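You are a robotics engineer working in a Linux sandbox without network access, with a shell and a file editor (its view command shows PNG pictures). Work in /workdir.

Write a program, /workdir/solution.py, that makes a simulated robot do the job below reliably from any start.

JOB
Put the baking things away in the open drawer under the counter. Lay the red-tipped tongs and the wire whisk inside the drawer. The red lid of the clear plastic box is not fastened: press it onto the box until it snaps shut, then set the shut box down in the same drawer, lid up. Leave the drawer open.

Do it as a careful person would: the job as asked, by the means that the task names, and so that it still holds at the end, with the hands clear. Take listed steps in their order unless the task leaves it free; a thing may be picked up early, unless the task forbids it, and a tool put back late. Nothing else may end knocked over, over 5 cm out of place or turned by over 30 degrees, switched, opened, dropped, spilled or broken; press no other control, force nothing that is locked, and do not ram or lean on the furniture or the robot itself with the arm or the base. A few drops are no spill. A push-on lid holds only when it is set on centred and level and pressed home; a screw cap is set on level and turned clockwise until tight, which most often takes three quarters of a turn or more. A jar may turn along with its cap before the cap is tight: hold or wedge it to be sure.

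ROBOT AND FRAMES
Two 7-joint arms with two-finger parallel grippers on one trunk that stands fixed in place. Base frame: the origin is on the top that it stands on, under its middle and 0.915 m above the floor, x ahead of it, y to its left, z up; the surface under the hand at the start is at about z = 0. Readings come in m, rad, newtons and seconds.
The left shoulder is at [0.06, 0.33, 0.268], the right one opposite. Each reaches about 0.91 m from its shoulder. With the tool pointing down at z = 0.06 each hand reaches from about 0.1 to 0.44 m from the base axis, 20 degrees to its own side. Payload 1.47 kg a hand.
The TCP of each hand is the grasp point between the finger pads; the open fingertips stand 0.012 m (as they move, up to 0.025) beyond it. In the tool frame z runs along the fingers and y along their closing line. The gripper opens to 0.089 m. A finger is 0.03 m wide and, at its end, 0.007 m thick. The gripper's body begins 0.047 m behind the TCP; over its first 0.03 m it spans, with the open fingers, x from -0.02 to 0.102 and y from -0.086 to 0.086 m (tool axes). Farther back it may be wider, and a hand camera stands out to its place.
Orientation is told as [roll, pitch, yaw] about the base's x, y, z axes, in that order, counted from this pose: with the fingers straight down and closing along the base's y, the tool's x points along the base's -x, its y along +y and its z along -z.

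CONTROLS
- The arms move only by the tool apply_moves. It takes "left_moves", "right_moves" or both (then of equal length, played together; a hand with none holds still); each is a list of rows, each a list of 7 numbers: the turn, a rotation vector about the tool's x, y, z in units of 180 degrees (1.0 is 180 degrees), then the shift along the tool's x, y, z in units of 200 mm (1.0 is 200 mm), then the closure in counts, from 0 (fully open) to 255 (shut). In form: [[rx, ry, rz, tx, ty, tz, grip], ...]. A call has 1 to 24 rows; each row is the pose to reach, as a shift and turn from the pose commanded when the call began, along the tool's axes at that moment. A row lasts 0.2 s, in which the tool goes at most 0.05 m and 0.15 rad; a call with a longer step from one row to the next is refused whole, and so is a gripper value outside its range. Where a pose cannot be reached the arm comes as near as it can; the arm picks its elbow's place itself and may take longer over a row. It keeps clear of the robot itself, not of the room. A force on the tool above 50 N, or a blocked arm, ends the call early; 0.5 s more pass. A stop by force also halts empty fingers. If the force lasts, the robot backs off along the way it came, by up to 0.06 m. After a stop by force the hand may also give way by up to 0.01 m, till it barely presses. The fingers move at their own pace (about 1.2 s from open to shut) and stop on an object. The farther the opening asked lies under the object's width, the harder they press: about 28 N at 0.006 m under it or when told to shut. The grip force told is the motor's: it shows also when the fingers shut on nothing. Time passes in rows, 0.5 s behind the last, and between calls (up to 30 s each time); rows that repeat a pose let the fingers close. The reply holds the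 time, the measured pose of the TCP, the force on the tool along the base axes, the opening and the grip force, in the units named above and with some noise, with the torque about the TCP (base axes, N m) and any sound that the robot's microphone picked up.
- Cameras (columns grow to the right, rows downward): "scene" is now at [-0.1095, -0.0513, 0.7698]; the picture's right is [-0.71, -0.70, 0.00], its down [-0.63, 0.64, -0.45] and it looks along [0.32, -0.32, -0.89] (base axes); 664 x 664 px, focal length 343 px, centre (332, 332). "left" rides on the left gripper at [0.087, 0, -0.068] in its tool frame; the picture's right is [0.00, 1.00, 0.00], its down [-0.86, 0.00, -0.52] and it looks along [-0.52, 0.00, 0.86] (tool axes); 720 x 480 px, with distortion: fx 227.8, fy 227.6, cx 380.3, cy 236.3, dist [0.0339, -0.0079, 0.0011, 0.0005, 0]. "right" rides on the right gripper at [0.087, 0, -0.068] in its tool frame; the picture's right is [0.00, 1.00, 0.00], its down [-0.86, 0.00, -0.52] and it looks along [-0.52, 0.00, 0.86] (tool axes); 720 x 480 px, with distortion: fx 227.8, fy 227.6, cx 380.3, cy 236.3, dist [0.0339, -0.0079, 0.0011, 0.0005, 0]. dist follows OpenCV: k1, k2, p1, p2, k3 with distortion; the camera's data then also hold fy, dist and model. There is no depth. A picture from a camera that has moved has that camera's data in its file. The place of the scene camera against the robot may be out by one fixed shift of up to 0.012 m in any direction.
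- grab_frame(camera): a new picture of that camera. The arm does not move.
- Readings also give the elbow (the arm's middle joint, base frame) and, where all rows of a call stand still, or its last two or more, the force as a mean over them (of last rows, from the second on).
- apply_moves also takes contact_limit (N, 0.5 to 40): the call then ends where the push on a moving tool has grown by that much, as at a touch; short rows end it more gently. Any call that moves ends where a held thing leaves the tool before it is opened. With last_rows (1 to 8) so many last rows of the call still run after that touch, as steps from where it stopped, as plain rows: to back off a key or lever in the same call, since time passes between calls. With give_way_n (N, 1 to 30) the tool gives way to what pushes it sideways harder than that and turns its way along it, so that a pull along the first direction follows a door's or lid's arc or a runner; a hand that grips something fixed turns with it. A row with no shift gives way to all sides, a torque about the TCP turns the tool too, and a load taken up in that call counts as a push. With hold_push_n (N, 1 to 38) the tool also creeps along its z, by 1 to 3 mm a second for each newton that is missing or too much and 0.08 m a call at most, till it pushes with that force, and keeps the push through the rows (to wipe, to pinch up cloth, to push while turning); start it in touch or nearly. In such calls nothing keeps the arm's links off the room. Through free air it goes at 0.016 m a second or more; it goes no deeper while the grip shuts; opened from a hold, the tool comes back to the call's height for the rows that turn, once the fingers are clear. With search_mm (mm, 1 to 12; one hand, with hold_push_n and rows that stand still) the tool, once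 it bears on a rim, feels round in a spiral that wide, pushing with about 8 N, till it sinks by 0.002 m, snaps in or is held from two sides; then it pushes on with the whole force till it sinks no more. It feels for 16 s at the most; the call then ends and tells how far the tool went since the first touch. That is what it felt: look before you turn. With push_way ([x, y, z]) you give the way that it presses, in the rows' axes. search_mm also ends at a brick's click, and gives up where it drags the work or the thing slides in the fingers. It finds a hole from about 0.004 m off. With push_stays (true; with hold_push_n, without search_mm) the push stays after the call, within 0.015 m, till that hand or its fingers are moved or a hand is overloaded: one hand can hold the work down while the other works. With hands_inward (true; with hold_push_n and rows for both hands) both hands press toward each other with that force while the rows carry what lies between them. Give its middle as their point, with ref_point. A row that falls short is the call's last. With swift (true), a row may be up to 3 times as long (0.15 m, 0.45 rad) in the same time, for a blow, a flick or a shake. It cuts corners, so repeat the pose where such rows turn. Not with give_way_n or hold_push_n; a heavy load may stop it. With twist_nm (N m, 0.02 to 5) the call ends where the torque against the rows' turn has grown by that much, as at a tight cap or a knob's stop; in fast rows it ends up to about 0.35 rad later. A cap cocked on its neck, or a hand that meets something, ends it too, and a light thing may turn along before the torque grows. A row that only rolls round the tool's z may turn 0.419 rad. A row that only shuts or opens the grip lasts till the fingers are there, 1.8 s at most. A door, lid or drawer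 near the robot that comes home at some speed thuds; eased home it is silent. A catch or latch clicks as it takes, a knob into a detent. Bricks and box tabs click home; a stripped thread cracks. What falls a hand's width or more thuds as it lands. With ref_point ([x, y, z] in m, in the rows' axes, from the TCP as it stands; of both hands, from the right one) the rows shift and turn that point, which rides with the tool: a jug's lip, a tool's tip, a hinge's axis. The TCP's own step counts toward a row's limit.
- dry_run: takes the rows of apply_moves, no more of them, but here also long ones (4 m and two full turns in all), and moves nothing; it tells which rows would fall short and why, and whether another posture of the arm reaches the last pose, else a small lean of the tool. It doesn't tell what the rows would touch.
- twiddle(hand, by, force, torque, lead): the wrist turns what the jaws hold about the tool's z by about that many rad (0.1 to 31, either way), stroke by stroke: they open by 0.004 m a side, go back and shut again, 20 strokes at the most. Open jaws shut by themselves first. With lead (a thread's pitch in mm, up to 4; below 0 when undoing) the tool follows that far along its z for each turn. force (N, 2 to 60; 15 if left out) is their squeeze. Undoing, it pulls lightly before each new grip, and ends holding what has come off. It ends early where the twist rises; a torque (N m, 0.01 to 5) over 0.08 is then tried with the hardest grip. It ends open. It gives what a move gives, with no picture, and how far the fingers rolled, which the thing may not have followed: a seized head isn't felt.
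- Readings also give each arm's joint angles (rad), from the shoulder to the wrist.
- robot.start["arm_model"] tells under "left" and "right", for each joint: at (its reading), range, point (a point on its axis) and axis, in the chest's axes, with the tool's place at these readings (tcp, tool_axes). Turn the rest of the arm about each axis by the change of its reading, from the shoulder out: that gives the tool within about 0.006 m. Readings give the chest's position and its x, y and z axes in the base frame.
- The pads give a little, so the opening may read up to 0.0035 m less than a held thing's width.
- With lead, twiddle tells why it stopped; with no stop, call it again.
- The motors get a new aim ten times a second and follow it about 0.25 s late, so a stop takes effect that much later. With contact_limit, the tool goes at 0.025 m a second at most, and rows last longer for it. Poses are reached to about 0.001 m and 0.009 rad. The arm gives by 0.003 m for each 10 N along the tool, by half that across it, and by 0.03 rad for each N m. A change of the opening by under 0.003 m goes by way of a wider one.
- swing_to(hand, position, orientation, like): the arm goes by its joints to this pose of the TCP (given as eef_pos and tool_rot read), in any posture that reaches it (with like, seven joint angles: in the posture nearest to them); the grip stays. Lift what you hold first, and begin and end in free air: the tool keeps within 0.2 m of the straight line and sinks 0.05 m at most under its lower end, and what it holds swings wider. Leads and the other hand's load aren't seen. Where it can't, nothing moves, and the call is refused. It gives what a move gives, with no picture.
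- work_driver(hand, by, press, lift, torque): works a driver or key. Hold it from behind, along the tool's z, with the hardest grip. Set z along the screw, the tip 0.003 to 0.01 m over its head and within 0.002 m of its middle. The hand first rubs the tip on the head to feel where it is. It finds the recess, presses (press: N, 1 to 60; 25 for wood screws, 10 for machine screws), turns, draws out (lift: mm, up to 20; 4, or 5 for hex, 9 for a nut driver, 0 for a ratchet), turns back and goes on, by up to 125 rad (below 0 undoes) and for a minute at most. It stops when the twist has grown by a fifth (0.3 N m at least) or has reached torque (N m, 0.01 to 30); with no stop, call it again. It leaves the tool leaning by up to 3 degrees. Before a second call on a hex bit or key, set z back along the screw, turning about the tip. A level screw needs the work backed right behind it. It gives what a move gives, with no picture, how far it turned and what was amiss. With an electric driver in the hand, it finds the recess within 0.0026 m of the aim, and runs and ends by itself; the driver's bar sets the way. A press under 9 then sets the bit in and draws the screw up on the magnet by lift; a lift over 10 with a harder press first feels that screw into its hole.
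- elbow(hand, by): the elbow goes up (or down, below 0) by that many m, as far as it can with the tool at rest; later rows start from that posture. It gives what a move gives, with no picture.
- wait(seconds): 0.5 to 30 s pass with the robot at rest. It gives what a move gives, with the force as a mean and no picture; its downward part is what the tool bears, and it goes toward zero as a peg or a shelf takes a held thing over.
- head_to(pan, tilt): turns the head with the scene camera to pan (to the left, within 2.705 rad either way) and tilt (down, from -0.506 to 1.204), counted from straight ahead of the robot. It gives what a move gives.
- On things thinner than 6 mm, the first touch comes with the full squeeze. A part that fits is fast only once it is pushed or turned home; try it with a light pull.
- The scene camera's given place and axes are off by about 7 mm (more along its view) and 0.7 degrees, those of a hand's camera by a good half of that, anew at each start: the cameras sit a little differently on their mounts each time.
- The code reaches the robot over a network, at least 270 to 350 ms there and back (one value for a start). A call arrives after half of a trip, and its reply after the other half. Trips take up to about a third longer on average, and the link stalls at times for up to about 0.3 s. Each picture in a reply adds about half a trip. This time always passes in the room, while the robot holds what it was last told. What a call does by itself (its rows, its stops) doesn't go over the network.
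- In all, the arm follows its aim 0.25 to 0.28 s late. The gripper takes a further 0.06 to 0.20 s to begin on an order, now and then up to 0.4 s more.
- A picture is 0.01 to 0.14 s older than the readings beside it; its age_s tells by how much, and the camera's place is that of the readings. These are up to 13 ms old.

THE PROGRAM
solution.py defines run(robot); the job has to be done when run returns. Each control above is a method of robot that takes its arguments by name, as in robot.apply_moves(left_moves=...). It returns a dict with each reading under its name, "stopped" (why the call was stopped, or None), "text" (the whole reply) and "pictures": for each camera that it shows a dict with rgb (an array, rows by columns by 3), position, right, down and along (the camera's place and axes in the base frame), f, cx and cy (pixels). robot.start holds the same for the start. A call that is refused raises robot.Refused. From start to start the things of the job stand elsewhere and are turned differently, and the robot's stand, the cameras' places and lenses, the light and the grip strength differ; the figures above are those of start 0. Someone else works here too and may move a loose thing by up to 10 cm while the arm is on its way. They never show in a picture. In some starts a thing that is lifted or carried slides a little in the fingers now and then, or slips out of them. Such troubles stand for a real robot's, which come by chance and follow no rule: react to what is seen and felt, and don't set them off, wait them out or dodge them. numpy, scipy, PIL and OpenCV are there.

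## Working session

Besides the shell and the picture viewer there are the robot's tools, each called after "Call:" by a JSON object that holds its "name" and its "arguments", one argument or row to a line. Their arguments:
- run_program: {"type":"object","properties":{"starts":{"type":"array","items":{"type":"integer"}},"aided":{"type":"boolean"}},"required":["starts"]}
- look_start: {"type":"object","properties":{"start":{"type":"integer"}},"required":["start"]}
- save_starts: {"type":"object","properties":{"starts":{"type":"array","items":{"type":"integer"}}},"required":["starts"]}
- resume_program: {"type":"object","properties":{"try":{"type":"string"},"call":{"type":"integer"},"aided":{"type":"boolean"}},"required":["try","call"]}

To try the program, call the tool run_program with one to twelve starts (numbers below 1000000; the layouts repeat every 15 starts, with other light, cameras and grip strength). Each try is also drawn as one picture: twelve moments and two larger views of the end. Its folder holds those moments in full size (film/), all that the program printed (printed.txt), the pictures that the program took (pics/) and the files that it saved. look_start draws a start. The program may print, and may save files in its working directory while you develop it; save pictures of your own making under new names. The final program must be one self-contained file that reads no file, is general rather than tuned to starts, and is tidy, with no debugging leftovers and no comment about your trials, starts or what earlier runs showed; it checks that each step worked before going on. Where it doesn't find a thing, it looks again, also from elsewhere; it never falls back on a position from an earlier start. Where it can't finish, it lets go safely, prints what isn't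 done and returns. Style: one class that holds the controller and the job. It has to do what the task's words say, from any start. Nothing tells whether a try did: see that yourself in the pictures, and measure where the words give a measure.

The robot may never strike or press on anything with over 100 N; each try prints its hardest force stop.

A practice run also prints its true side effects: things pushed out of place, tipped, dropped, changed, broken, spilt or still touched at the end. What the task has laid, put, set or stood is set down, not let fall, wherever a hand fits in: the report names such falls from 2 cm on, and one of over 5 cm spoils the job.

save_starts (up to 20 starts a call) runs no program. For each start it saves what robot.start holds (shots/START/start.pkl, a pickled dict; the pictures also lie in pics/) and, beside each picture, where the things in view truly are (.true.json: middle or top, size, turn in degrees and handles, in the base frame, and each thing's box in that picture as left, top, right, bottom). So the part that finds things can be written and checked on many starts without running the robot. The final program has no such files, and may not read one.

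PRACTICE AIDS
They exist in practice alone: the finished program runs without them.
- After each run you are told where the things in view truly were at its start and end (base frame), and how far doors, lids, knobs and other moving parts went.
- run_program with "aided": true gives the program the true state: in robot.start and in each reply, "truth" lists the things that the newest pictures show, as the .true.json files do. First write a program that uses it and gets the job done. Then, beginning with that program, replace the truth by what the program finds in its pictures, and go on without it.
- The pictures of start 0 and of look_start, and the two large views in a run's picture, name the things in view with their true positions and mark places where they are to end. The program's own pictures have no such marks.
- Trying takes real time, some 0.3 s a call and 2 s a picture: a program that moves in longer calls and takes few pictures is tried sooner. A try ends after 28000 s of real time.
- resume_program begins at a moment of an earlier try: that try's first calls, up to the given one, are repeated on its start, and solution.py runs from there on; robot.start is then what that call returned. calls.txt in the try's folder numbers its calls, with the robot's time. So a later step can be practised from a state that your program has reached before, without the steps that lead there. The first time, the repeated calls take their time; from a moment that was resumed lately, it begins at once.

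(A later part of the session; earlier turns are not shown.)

Call:
{"name": "run_program", "arguments": {
  "starts": [48014,90150,90151,90152,90153,90154,90155,90156,90157,90158,90159,90164],
  "aided": false
}}

```text
start 48014: the program ran to its end; ended at 265 s after 113 calls; force stops 0; side effects: none; picture: runs/022_start48014/film.png
truly, at the start (base frame, m): tongs middle [-0.031, -0.468, 0.015], turned -1.0 degrees; narrow cupboard drawer inside top [0.462, -0.46, -0.156], turned 90.0 degrees; whisk middle [0.184, -0.449, 0.027], turned -86.0 degrees; food box middle [0.22, -0.02, 0.03], turned 90.0 degrees; lid middle [0.22, -0.02, 0.061], turned 90.0 degrees
truly, at the end (base frame, m): tongs middle [0.473, -0.592, -0.141], turned 180.0 degrees; narrow cupboard drawer inside top [0.462, -0.46, -0.156], turned 90.0 degrees; whisk middle [0.614, -0.429, -0.13], turned 102.0 degrees; lid middle [0.413, -0.363, -0.097], turned 130.0 degrees; narrow cupboard drawer middle [0.528, -0.46, -0.137], slid to 0.475 (shut 0.0, open 0.475)
truly, parts that move: blender power key slides from 0 (shut) to 2 (open) mm: -0 at the start, -0 to -0 on the way, -0 at the end; blender pulse key slides from 0 (shut) to 2 (open) mm: -0 at the start, -0 to -0 on the way, -0 at the end; browning dial turns from 0 (shut) to 240 (open) degrees: 100 at the start, 100 to 100 on the way, 100 at the end; toaster lever slides from 0 (shut) to 58 (open) mm: -0 at the start, -0 to -0 on the way, -0 at the end; narrow cupboard drawer slides from 0 (shut) to 475 (open) mm: 475 at the start, 475 to 475 on the way, 475 at the end; left wide cupboard door turns from 0 (shut) to 108 (open) degrees: 0 at the start, 0 to 0 on the way, 0 at the end; narrow cupboard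 door turns from 0 (shut) to 108 (open) degrees: 0 at the start, 0 to 0 on the way, 0 at the end
Setback while trying to lay the tongs in the drawer: the tongs slipped out of the fingers.

start 90150: the program ran to its end; ended at 206 s after 94 calls; force stops 0; side effects: none; picture: runs/022_start90150/film.png
truly, at the start (base frame, m): tongs middle [0.16, -0.687, 0.015], turned -167.0 degrees; narrow cupboard drawer inside top [0.462, -0.46, -0.156], turned 90.0 degrees; whisk middle [-0.007, -0.492, 0.027], turned -155.0 degrees; food box middle [0.22, -0.02, 0.03], turned 90.0 degrees; lid middle [0.22, -0.02, 0.061], turned 90.0 degrees; black slotted spoon middle [-0.1, -0.805, 0.015], turned -90.0 degrees; blender power key middle [-0.231, -0.7, 0.096], slid to -0.0 (shut 0.0, open 0.002); blender pulse key middle [-0.231, -0.64, 0.096], slid to -0.0 (shut 0.0, open 0.002); blender jar middle [-0.331, -0.645, 0.257], turned 90.0 degrees; browning dial middle [-0.229, -0.862, 0.049], turned to 100.0 degrees (shut 0.0, open 240.0); open bag of shredded cheese middle [-0.186, -0.988, 0.095], turned 88.0 degrees
truly, at the end (base frame, m): tongs middle [0.472, -0.592, -0.141], turned 180.0 degrees; narrow cupboard drawer inside top [0.462, -0.46, -0.156], turned 90.0 degrees; whisk middle [0.61, -0.428, -0.13], turned 102.0 degrees; lid middle [0.41, -0.362, -0.097], turned 130.0 degrees; narrow cupboard drawer middle [0.527, -0.46, -0.137], slid to 0.475 (shut 0.0, open 0.475)
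truly, parts that move: blender power key slides from 0 (shut) to 2 (open) mm: -0 at the start, -0 to -0 on the way, -0 at the end; blender pulse key slides from 0 (shut) to 2 (open) mm: -0 at the start, -0 to -0 on the way, -0 at the end; browning dial turns from 0 (shut) to 240 (open) degrees: 100 at the start, 100 to 100 on the way, 100 at the end; narrow cupboard drawer slides from 0 (shut) to 475 (open) mm: 475 at the start, 475 to 475 on the way, 475 at the end; narrow cupboard door turns from 0 (shut) to 108 (open) degrees: 0 at the start, 0 to 0 on the way, 0 at the end; left wide cupboard door turns from 0 (shut) to 108 (open) degrees: 0 at the start, 0 to 0 on the way, 0 at the end

start 90151: the program ran to its end; ended at 210 s after 95 calls; force stops 0; side effects: none; picture: runs/022_start90151/film.png
truly, at the start (base frame, m): tongs middle [0.101, -0.631, 0.015], turned -6.0 degrees; narrow cupboard drawer inside top [0.462, -0.46, -0.156], turned 90.0 degrees; whisk middle [0.11, -0.888, 0.027], turned -50.0 degrees; food box middle [0.22, -0.02, 0.03], turned 90.0 degrees; lid middle [0.22, -0.02, 0.061], turned 90.0 degrees; black slotted spoon middle [-0.1, -0.805, 0.015], turned -90.0 degrees; blender power key middle [-0.231, -0.7, 0.096], slid to -0.0 (shut 0.0, open 0.002); blender pulse key middle [-0.231, -0.64, 0.096], slid to -0.0 (shut 0.0, open 0.002); blender jar middle [-0.331, -0.645, 0.257], turned 90.0 degrees; browning dial middle [-0.229, -0.862, 0.049], turned to 100.0 degrees (shut 0.0, open 240.0); open bag of shredded cheese middle [-0.186, -0.988, 0.095], turned 88.0 degrees
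truly, at the end (base frame, m): tongs middle [0.464, -0.586, -0.141], turned 179.0 degrees; narrow cupboard drawer inside top [0.462, -0.46, -0.156], turned 90.0 degrees; whisk middle [0.611, -0.421, -0.13], turned 101.0 degrees; lid middle [0.41, -0.358, -0.097], turned 130.0 degrees; narrow cupboard drawer middle [0.527, -0.46, -0.137], slid to 0.475 (shut 0.0, open 0.475)
truly, parts that move: blender power key slides from 0 (shut) to 2 (open) mm: -0 at the start, -0 to -0 on the way, -0 at the end; blender pulse key slides from 0 (shut) to 2 (open) mm: -0 at the start, -0 to -0 on the way, -0 at the end; browning dial turns from 0 (shut) to 240 (open) degrees: 100 at the start, 100 to 100 on the way, 100 at the end; narrow cupboard drawer slides from 0 (shut) to 475 (open) mm: 475 at the start, 475 to 475 on the way, 475 at the end; top drawer slides from 0 (shut) to 475 (open) mm: 0 at the start, 0 to 0 on the way, 0 at the end; toaster lever slides from 0 (shut) to 58 (open) mm: -0 at the start, -0 to -0 on the way, -0 at the end; left wide cupboard door turns from 0 (shut) to 108 (open) degrees: 0 at the start, 0 to 0 on the way, 0 at the end

start 90152: the program ran to its end; ended at 276 s after 129 calls; force stops 0; side effects: none; picture: runs/022_start90152/film.png
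truly, at the start (base frame, m): tongs middle [-0.033, -0.556, 0.015], turned -14.0 degrees; narrow cupboard drawer inside top [0.462, -0.46, -0.156], turned 90.0 degrees; whisk middle [0.095, -0.663, 0.027], turned -180.0 degrees; food box middle [0.22, -0.02, 0.03], turned 90.0 degrees; lid middle [0.22, -0.02, 0.061], turned 90.0 degrees
truly, at the end (base frame, m): tongs middle [0.47, -0.589, -0.141], turned -178.0 degrees; narrow cupboard drawer inside top [0.462, -0.46, -0.156], turned 90.0 degrees; whisk middle [0.615, -0.425, -0.13], turned 102.0 degrees; lid middle [0.416, -0.361, -0.097], turned 130.0 degrees; narrow cupboard drawer middle [0.528, -0.46, -0.137], slid to 0.475 (shut 0.0, open 0.475)
truly, parts that move: blender power key slides from 0 (shut) to 2 (open) mm: -0 at the start, -0 to -0 on the way, -0 at the end; blender pulse key slides from 0 (shut) to 2 (open) mm: -0 at the start, -0 to -0 on the way, -0 at the end; browning dial turns from 0 (shut) to 240 (open) degrees: 100 at the start, 100 to 100 on the way, 100 at the end; toaster lever slides from 0 (shut) to 58 (open) mm: -0 at the start, -0 to -0 on the way, -0 at the end; narrow cupboard drawer slides from 0 (shut) to 475 (open) mm: 475 at the start, 475 to 475 on the way, 475 at the end; narrow cupboard door turns from 0 (shut) to 108 (open) degrees: 0 at the start, 0 to 0 on the way, 0 at the end; second drawer slides from 0 (shut) to 475 (open) mm: 0 at the start, 0 to 0 on the way, 0 at the end; left wide cupboard door turns from 0 (shut) to 108 (open) degrees: 0 at the start, 0 to 0 on the way, 0 at the end
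Setback while trying to lay the tongs in the drawer: the tongs slipped out of the fingers.
Setback while trying to lay the whisk in the drawer: the whisk slipped out of the fingers.

start 90153: the program ran to its end; ended at 219 s after 104 calls; force stops 0; side effects: none; picture: runs/022_start90153/film.png
truly, at the start (base frame, m): tongs middle [0.091, -0.503, 0.015], turned -170.0 degrees; narrow cupboard drawer inside top [0.462, -0.46, -0.156], turned 90.0 degrees; whisk middle [0.113, -0.848, 0.027], turned -119.0 degrees; food box middle [0.22, -0.02, 0.03], turned 90.0 degrees; black slotted spoon middle [-0.1, -0.805, 0.015], turned -90.0 degrees; lid middle [0.22, -0.02, 0.061], turned 90.0 degrees; blender power key middle [-0.231, -0.7, 0.096], slid to -0.0 (shut 0.0, open 0.002); blender pulse key middle [-0.231, -0.64, 0.096], slid to -0.0 (shut 0.0, open 0.002); browning dial middle [-0.228, -0.862, 0.049], turned to 100.0 degrees (shut 0.0, open 240.0); open bag of shredded cheese middle [-0.185, -0.988, 0.095], turned 88.0 degrees; blender jar middle [-0.331, -0.645, 0.257], turned 90.0 degrees; blender base middle [-0.297, -0.67, 0.082], turned 90.0 degrees; teal cutting mat middle [-0.297, -0.645, 0.001], turned 90.0 degrees
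truly, at the end (base frame, m): tongs middle [0.473, -0.589, -0.141], turned 180.0 degrees; narrow cupboard drawer inside top [0.462, -0.46, -0.156], turned 90.0 degrees; whisk middle [0.616, -0.426, -0.13], turned 102.0 degrees; lid middle [0.414, -0.359, -0.096], turned 130.0 degrees; narrow cupboard drawer middle [0.528, -0.46, -0.137], slid to 0.475 (shut 0.0, open 0.475)
truly, parts that move: blender power key slides from 0 (shut) to 2 (open) mm: -0 at the start, -0 to -0 on the way, -0 at the end; blender pulse key slides from 0 (shut) to 2 (open) mm: -0 at the start, -0 to -0 on the way, -0 at the end; browning dial turns from 0 (shut) to 240 (open) degrees: 100 at the start, 100 to 100 on the way, 100 at the end; narrow cupboard drawer slides from 0 (shut) to 475 (open) mm: 475 at the start, 475 to 475 on the way, 475 at the end; top drawer slides from 0 (shut) to 475 (open) mm: 0 at the start, 0 to 0 on the way, 0 at the end; left wide cupboard door turns from 0 (shut) to 108 (open) degrees: 0 at the start, 0 to 0 on the way, 0 at the end; narrow cupboard door turns from 0 (shut) to 108 (open) degrees: 0 at the start, 0 to 0 on the way, 0 at the end

start 90154: the program ran to its end; ended at 347 s after 156 calls; force stops 0; side effects: none; picture: runs/022_start90154/film.png
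truly, at the start (base frame, m): tongs middle [-0.049, -0.502, 0.015], turned 157.0 degrees; narrow cupboard drawer inside top [0.412, -0.46, -0.156], turned 90.0 degrees; whisk middle [0.119, -0.773, 0.027], turned -9.0 degrees; food box middle [0.17, -0.02, 0.03], turned 90.0 degrees; lid middle [0.17, -0.02, 0.061], turned 90.0 degrees; narrow cupboard drawer middle [0.477, -0.46, -0.137], slid to 0.475 (shut 0.0, open 0.475)
truly, at the end (base frame, m): tongs middle [0.425, -0.593, -0.141], turned -179.0 degrees; narrow cupboard drawer inside top [0.412, -0.46, -0.156], turned 90.0 degrees; whisk middle [0.557, -0.425, -0.139], turned 98.0 degrees; lid middle [0.361, -0.363, -0.097], turned 130.0 degrees; narrow cupboard drawer middle [0.477, -0.46, -0.137], slid to 0.475 (shut 0.0, open 0.475)
truly, parts that move: narrow cupboard drawer slides from 0 (shut) to 475 (open) mm: 475 at the start, 475 to 475 on the way, 475 at the end; blender pulse key slides from 0 (shut) to 2 (open) mm: -0 at the start, -0 to -0 on the way, -0 at the end; blender power key slides from 0 (shut) to 2 (open) mm: -0 at the start, -0 to -0 on the way, -0 at the end; browning dial turns from 0 (shut) to 240 (open) degrees: 100 at the start, 100 to 100 on the way, 100 at the end; top drawer slides from 0 (shut) to 475 (open) mm: 0 at the start, 0 to 0 on the way, 0 at the end; left wide cupboard door turns from 0 (shut) to 108 (open) degrees: 0 at the start, 0 to 0 on the way, 0 at the end; narrow cupboard door turns from 0 (shut) to 108 (open) degrees: 0 at the start, 0 to 0 on the way, 0 at the end
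Setback while trying to lay the whisk in the drawer: the whisk did not stay in place.
Setback while trying to lay the whisk in the drawer: the whisk slipped out of the fingers.
Setback while trying to lay the whisk in the drawer: the whisk did not stay in place.
Setback while trying to lay the whisk in the drawer: the whisk slipped out of the fingers.

start 90155: the program ran to its end; ended at 229 s after 111 calls; force stops 0; side effects: none; picture: runs/022_start90155/film.png
truly, at the start (base frame, m): tongs middle [0.178, -0.443, 0.015], turned -166.0 degrees; narrow cupboard drawer inside top [0.462, -0.46, -0.156], turned 90.0 degrees; whisk middle [0.215, -0.855, 0.027], turned -55.0 degrees; food box middle [0.22, -0.02, 0.03], turned 90.0 degrees; black slotted spoon middle [-0.1, -0.805, 0.015], turned -90.0 degrees; blender power key middle [-0.231, -0.7, 0.096], slid to -0.0 (shut 0.0, open 0.002); blender pulse key middle [-0.231, -0.64, 0.096], slid to -0.0 (shut 0.0, open 0.002); lid middle [0.22, -0.02, 0.061], turned 90.0 degrees; browning dial middle [-0.228, -0.862, 0.049], turned to 100.0 degrees (shut 0.0, open 240.0); open bag of shredded cheese middle [-0.185, -0.988, 0.095], turned 88.0 degrees; blender jar middle [-0.331, -0.645, 0.257], turned 90.0 degrees; blender base middle [-0.297, -0.67, 0.082], turned 90.0 degrees; teal cutting mat middle [-0.297, -0.645, 0.001], turned 90.0 degrees
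truly, at the end (base frame, m): tongs middle [0.473, -0.588, -0.141], turned 179.0 degrees; narrow cupboard drawer inside top [0.462, -0.46, -0.156], turned 90.0 degrees; whisk middle [0.614, -0.42, -0.13], turned 102.0 degrees; lid middle [0.412, -0.36, -0.097], turned 130.0 degrees; narrow cupboard drawer middle [0.528, -0.46, -0.137], slid to 0.475 (shut 0.0, open 0.475)
truly, parts that move: blender power key slides from 0 (shut) to 2 (open) mm: -0 at the start, -0 to -0 on the way, -0 at the end; blender pulse key slides from 0 (shut) to 2 (open) mm: -0 at the start, -0 to -0 on the way, -0 at the end; browning dial turns from 0 (shut) to 240 (open) degrees: 100 at the start, 100 to 100 on the way, 100 at the end; narrow cupboard drawer slides from 0 (shut) to 475 (open) mm: 475 at the start, 475 to 475 on the way, 475 at the end; top drawer slides from 0 (shut) to 475 (open) mm: 0 at the start, 0 to 0 on the way, 0 at the end; left wide cupboard door turns from 0 (shut) to 108 (open) degrees: 0 at the start, 0 to 0 on the way, 0 at the end; narrow cupboard door turns from 0 (shut) to 108 (open) degrees: 0 at the start, 0 to 0 on the way, 0 at the end
Setback while trying to lay the tongs in the drawer: the tongs did not stay in place.

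start 90156: the program ran to its end; ended at 251 s after 112 calls; force stops 0; side effects: none; picture: runs/022_start90156/film.png
truly, at the start (base frame, m): tongs middle [0.032, -0.535, 0.015], turned 37.0 degrees; narrow cupboard drawer inside top [0.412, -0.46, -0.156], turned 90.0 degrees; whisk middle [0.118, -0.861, 0.027], turned 162.0 degrees; food box middle [0.17, -0.02, 0.03], turned 90.0 degrees; lid middle [0.17, -0.02, 0.061], turned 90.0 degrees; black slotted spoon middle [-0.15, -0.805, 0.015], turned -90.0 degrees; blender power key middle [-0.281, -0.7, 0.096], slid to -0.0 (shut 0.0, open 0.002); blender pulse key middle [-0.281, -0.64, 0.096], slid to -0.0 (shut 0.0, open 0.002)
truly, at the end (base frame, m): tongs middle [0.417, -0.595, -0.141], turned -180.0 degrees; narrow cupboard drawer inside top [0.412, -0.46, -0.156], turned 90.0 degrees; whisk middle [0.565, -0.439, -0.13], turned 101.0 degrees; food box middle [0.359, -0.366, -0.126], turned 131.0 degrees; lid middle [0.359, -0.366, -0.096], turned 131.0 degrees; narrow cupboard drawer middle [0.478, -0.46, -0.137], slid to 0.475 (shut 0.0, open 0.475)
truly, parts that move: blender power key slides from 0 (shut) to 2 (open) mm: -0 at the start, -0 to -0 on the way, -0 at the end; blender pulse key slides from 0 (shut) to 2 (open) mm: -0 at the start, -0 to -0 on the way, -0 at the end; browning dial turns from 0 (shut) to 240 (open) degrees: 100 at the start, 100 to 100 on the way, 100 at the end; narrow cupboard drawer slides from 0 (shut) to 475 (open) mm: 475 at the start, 475 to 475 on the way, 475 at the end; narrow cupboard door turns from 0 (shut) to 108 (open) degrees: 0 at the start, 0 to 0 on the way, 0 at the end; top drawer slides from 0 (shut) to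 475 (open) mm: 0 at the start, 0 to 0 on the way, 0 at the end; left wide cupboard door turns from 0 (shut) to 108 (open) degrees: 0 at the start, 0 to 0 on the way, 0 at the end
Setback while trying to lay the tongs in the drawer: the tongs did not stay in place.

start 90157: the program ran to its end; ended at 210 s after 94 calls; force stops 0; side effects: none; picture: runs/022_start90157/film.png
truly, at the start (base frame, m): tongs middle [0.001, -0.481, 0.015], turned -169.0 degrees; narrow cupboard drawer inside top [0.462, -0.46, -0.156], turned 90.0 degrees; whisk middle [0.114, -0.696, 0.027], turned 75.0 degrees; food box middle [0.22, -0.02, 0.03], turned 90.0 degrees; lid middle [0.22, -0.02, 0.061], turned 90.0 degrees; narrow cupboard drawer middle [0.528, -0.46, -0.137], slid to 0.475 (shut 0.0, open 0.475)
truly, at the end (base frame, m): tongs middle [0.472, -0.588, -0.141], turned 180.0 degrees; narrow cupboard drawer inside top [0.462, -0.46, -0.156], turned 90.0 degrees; whisk middle [0.615, -0.43, -0.13], turned 101.0 degrees; lid middle [0.414, -0.361, -0.096], turned 130.0 degrees; narrow cupboard drawer middle [0.528, -0.46, -0.137], slid to 0.475 (shut 0.0, open 0.475)
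truly, parts that move: narrow cupboard drawer slides from 0 (shut) to 475 (open) mm: 475 at the start, 475 to 475 on the way, 475 at the end; blender power key slides from 0 (shut) to 2 (open) mm: -0 at the start, -0 to -0 on the way, -0 at the end; blender pulse key slides from 0 (shut) to 2 (open) mm: -0 at the start, -0 to -0 on the way, -0 at the end; browning dial turns from 0 (shut) to 240 (open) degrees: 100 at the start, 100 to 100 on the way, 100 at the end; narrow cupboard door turns from 0 (shut) to 108 (open) degrees: 0 at the start, 0 to 0 on the way, 0 at the end; left wide cupboard door turns from 0 (shut) to 108 (open) degrees: 0 at the start, 0 to 0 on the way, 0 at the end

start 90158: the program ran to its end; ended at 224 s after 95 calls; force stops 0; side effects: none; picture: runs/022_start90158/film.png
truly, at the start (base frame, m): tongs middle [0.073, -0.773, 0.015], turned -159.0 degrees; narrow cupboard drawer inside top [0.412, -0.46, -0.156], turned 90.0 degrees; whisk middle [0.113, -0.511, 0.027], turned -41.0 degrees; food box middle [0.17, -0.02, 0.03], turned 90.0 degrees; lid middle [0.17, -0.02, 0.061], turned 90.0 degrees
truly, at the end (base frame, m): tongs middle [0.416, -0.588, -0.141], turned -179.0 degrees; narrow cupboard drawer inside top [0.412, -0.46, -0.156], turned 90.0 degrees; whisk middle [0.564, -0.427, -0.13], turned 102.0 degrees; lid middle [0.362, -0.359, -0.097], turned 129.0 degrees; narrow cupboard drawer middle [0.478, -0.46, -0.137], slid to 0.475 (shut 0.0, open 0.475)
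truly, parts that move: blender power key slides from 0 (shut) to 2 (open) mm: -0 at the start, -0 to -0 on the way, -0 at the end; blender pulse key slides from 0 (shut) to 2 (open) mm: -0 at the start, -0 to -0 on the way, -0 at the end; browning dial turns from 0 (shut) to 240 (open) degrees: 100 at the start, 100 to 100 on the way, 100 at the end; top drawer slides from 0 (shut) to 475 (open) mm: 0 at the start, 0 to 0 on the way, 0 at the end; second drawer slides from 0 (shut) to 475 (open) mm: 0 at the start, 0 to 0 on the way, 0 at the end; narrow cupboard drawer slides from 0 (shut) to 475 (open) mm: 475 at the start, 475 to 475 on the way, 475 at the end; narrow cupboard door turns from 0 (shut) to 108 (open) degrees: 0 at the start, 0 to 0 on the way, 0 at the end; left wide cupboard door turns from 0 (shut) to 108 (open) degrees: 0 at the start, 0 to 0 on the way, 0 at the end

start 90159: the program ran to its end; ended at 224 s after 106 calls; force stops 0; side effects: none; picture: runs/022_start90159/film.png
truly, at the start (base frame, m): tongs middle [0.111, -0.504, 0.015], turned 5.0 degrees; narrow cupboard drawer inside top [0.462, -0.46, -0.156], turned 90.0 degrees; whisk middle [0.098, -0.855, 0.027], turned 150.0 degrees; food box middle [0.22, -0.02, 0.03], turned 90.0 degrees; lid middle [0.22, -0.02, 0.061], turned 90.0 degrees; black slotted spoon middle [-0.1, -0.805, 0.015], turned -90.0 degrees; blender power key middle [-0.231, -0.7, 0.096], slid to -0.0 (shut 0.0, open 0.002); blender pulse key middle [-0.231, -0.64, 0.096], slid to -0.0 (shut 0.0, open 0.002); blender jar middle [-0.331, -0.645, 0.257], turned 90.0 degrees; browning dial middle [-0.228, -0.862, 0.049], turned to 100.0 degrees (shut 0.0, open 240.0); open bag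 of shredded cheese middle [-0.185, -0.988, 0.095], turned 88.0 degrees; blender base middle [-0.297, -0.67, 0.082], turned 90.0 degrees
truly, at the end (base frame, m): tongs middle [0.465, -0.591, -0.141], turned 179.0 degrees; narrow cupboard drawer inside top [0.462, -0.46, -0.156], turned 90.0 degrees; whisk middle [0.611, -0.427, -0.13], turned 102.0 degrees; lid middle [0.41, -0.361, -0.097], turned 130.0 degrees; narrow cupboard drawer middle [0.528, -0.46, -0.137], slid to 0.475 (shut 0.0, open 0.475)
truly, parts that move: blender power key slides from 0 (shut) to 2 (open) mm: -0 at the start, -0 to -0 on the way, -0 at the end; blender pulse key slides from 0 (shut) to 2 (open) mm: -0 at the start, -0 to -0 on the way, -0 at the end; browning dial turns from 0 (shut) to 240 (open) degrees: 100 at the start, 100 to 100 on the way, 100 at the end; narrow cupboard drawer slides from 0 (shut) to 475 (open) mm: 475 at the start, 475 to 475 on the way, 475 at the end; top drawer slides from 0 (shut) to 475 (open) mm: 0 at the start, 0 to 0 on the way, 0 at the end; toaster lever slides from 0 (shut) to 58 (open) mm: -0 at the start, -0 to -0 on the way, -0 at the end; left wide cupboard door turns from 0 (shut) to 108 (open) degrees: 0 at the start, 0 to 0 on the way, 0 at the end
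Setback while trying to lay the whisk in the drawer: the whisk did not stay in place.

start 90164: the program ran to its end; ended at 259 s after 112 calls; force stops 0; side effects: none; picture: runs/022_start90164/film.png
truly, at the start (base frame, m): tongs middle [-0.031, -0.468, 0.015], turned -1.0 degrees; narrow cupboard drawer inside top [0.462, -0.46, -0.156], turned 90.0 degrees; whisk middle [0.184, -0.449, 0.027], turned -86.0 degrees; food box middle [0.22, -0.02, 0.03], turned 90.0 degrees; lid middle [0.22, -0.02, 0.061], turned 90.0 degrees; narrow cupboard drawer middle [0.528, -0.46, -0.137], slid to 0.475 (shut 0.0, open 0.475)
truly, at the end (base frame, m): tongs middle [0.472, -0.587, -0.141], turned -178.0 degrees; narrow cupboard drawer inside top [0.462, -0.46, -0.156], turned 90.0 degrees; whisk middle [0.616, -0.421, -0.13], turned 102.0 degrees; lid middle [0.412, -0.359, -0.097], turned 130.0 degrees; narrow cupboard drawer middle [0.528, -0.46, -0.137], slid to 0.475 (shut 0.0, open 0.475)
truly, parts that move: narrow cupboard drawer slides from 0 (shut) to 475 (open) mm: 475 at the start, 475 to 475 on the way, 475 at the end; blender power key slides from 0 (shut) to 2 (open) mm: -0 at the start, -0 to -0 on the way, -0 at the end; blender pulse key slides from 0 (shut) to 2 (open) mm: -0 at the start, -0 to -0 on the way, -0 at the end; browning dial turns from 0 (shut) to 240 (open) degrees: 100 at the start, 100 to 100 on the way, 100 at the end; toaster lever slides from 0 (shut) to 58 (open) mm: -0 at the start, -0 to -0 on the way, -0 at the end; narrow cupboard door turns from 0 (shut) to 108 (open) degrees: 0 at the start, 0 to 0 on the way, 0 at the end; left wide cupboard door turns from 0 (shut) to 108 (open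) degrees: 0 at the start, 0 to 0 on the way, 0 at the end
Setback while trying to lay the tongs in the drawer: the tongs did not stay in place.
```

```bash
cd /workdir; cmp solution.py runs/022_start90164/solution.py && echo "same file as tried"; ls -ld --time-style=full-iso runs/02* | awk '{print $6,substr($7,1,8),$9}'; for d in runs/021*; do [ -d "$d" ] && { echo "== $d: $(ls $d | tr '\n' ' ')"; cmp -s $d/solution.py solution.py && echo same-code; tail -1 $d/calls.txt; cat $d/printed.txt; }; done 2>&1 | cut -c1-160; awk 'length>120' solution.py | wc -l; grep -n "open(\|pickle\|truth\|debug" solution.py; grep -c "^class " solution.py; grep -h . runs/022_*/printed.txt | sort | uniq -c
```

```text
same file as tried
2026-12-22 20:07:29 runs/020_start48014
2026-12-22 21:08:41 runs/022_start48014
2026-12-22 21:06:47 runs/022_start90150
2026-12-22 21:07:00 runs/022_start90151
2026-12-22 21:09:33 runs/022_start90152
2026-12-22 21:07:53 runs/022_start90153
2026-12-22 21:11:07 runs/022_start90154
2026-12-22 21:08:15 runs/022_start90155
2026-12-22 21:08:37 runs/022_start90156
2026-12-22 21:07:30 runs/022_start90157
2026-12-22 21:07:33 runs/022_start90158
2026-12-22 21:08:07 runs/022_start90159
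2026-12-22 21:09:05 runs/022_start90164
0
1
      3 Setback while trying to lay the tongs in the drawer: the tongs did not stay in place.
      2 Setback while trying to lay the tongs in the drawer: the tongs slipped out of the fingers.
      3 Setback while trying to lay the whisk in the drawer: the whisk did not stay in place.
      3 Setback while trying to lay the whisk in the drawer: the whisk slipped out of the fingers.
```

View /workdir/runs/022_start90154/film.png

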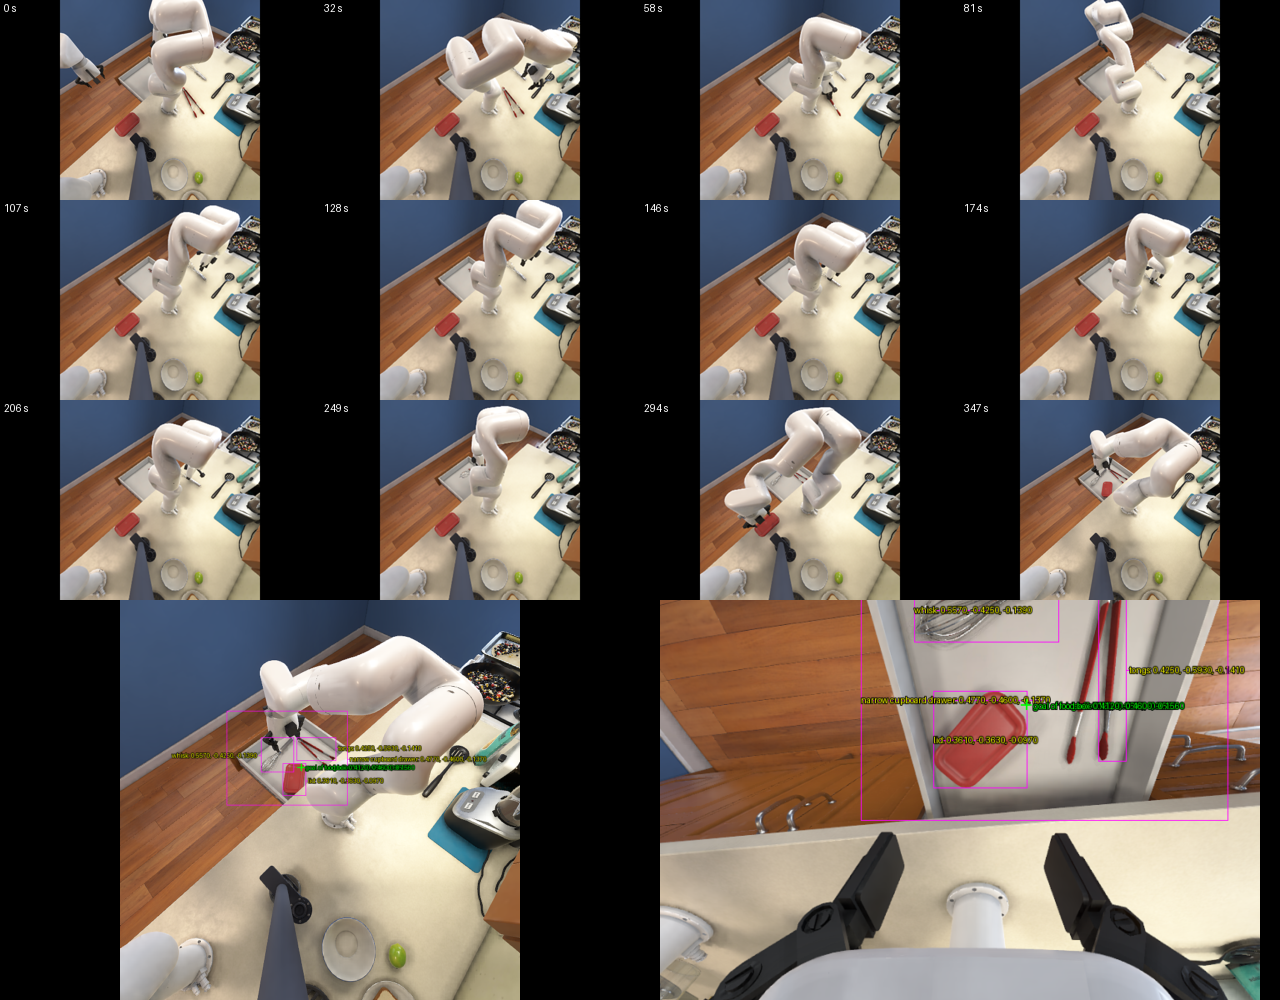

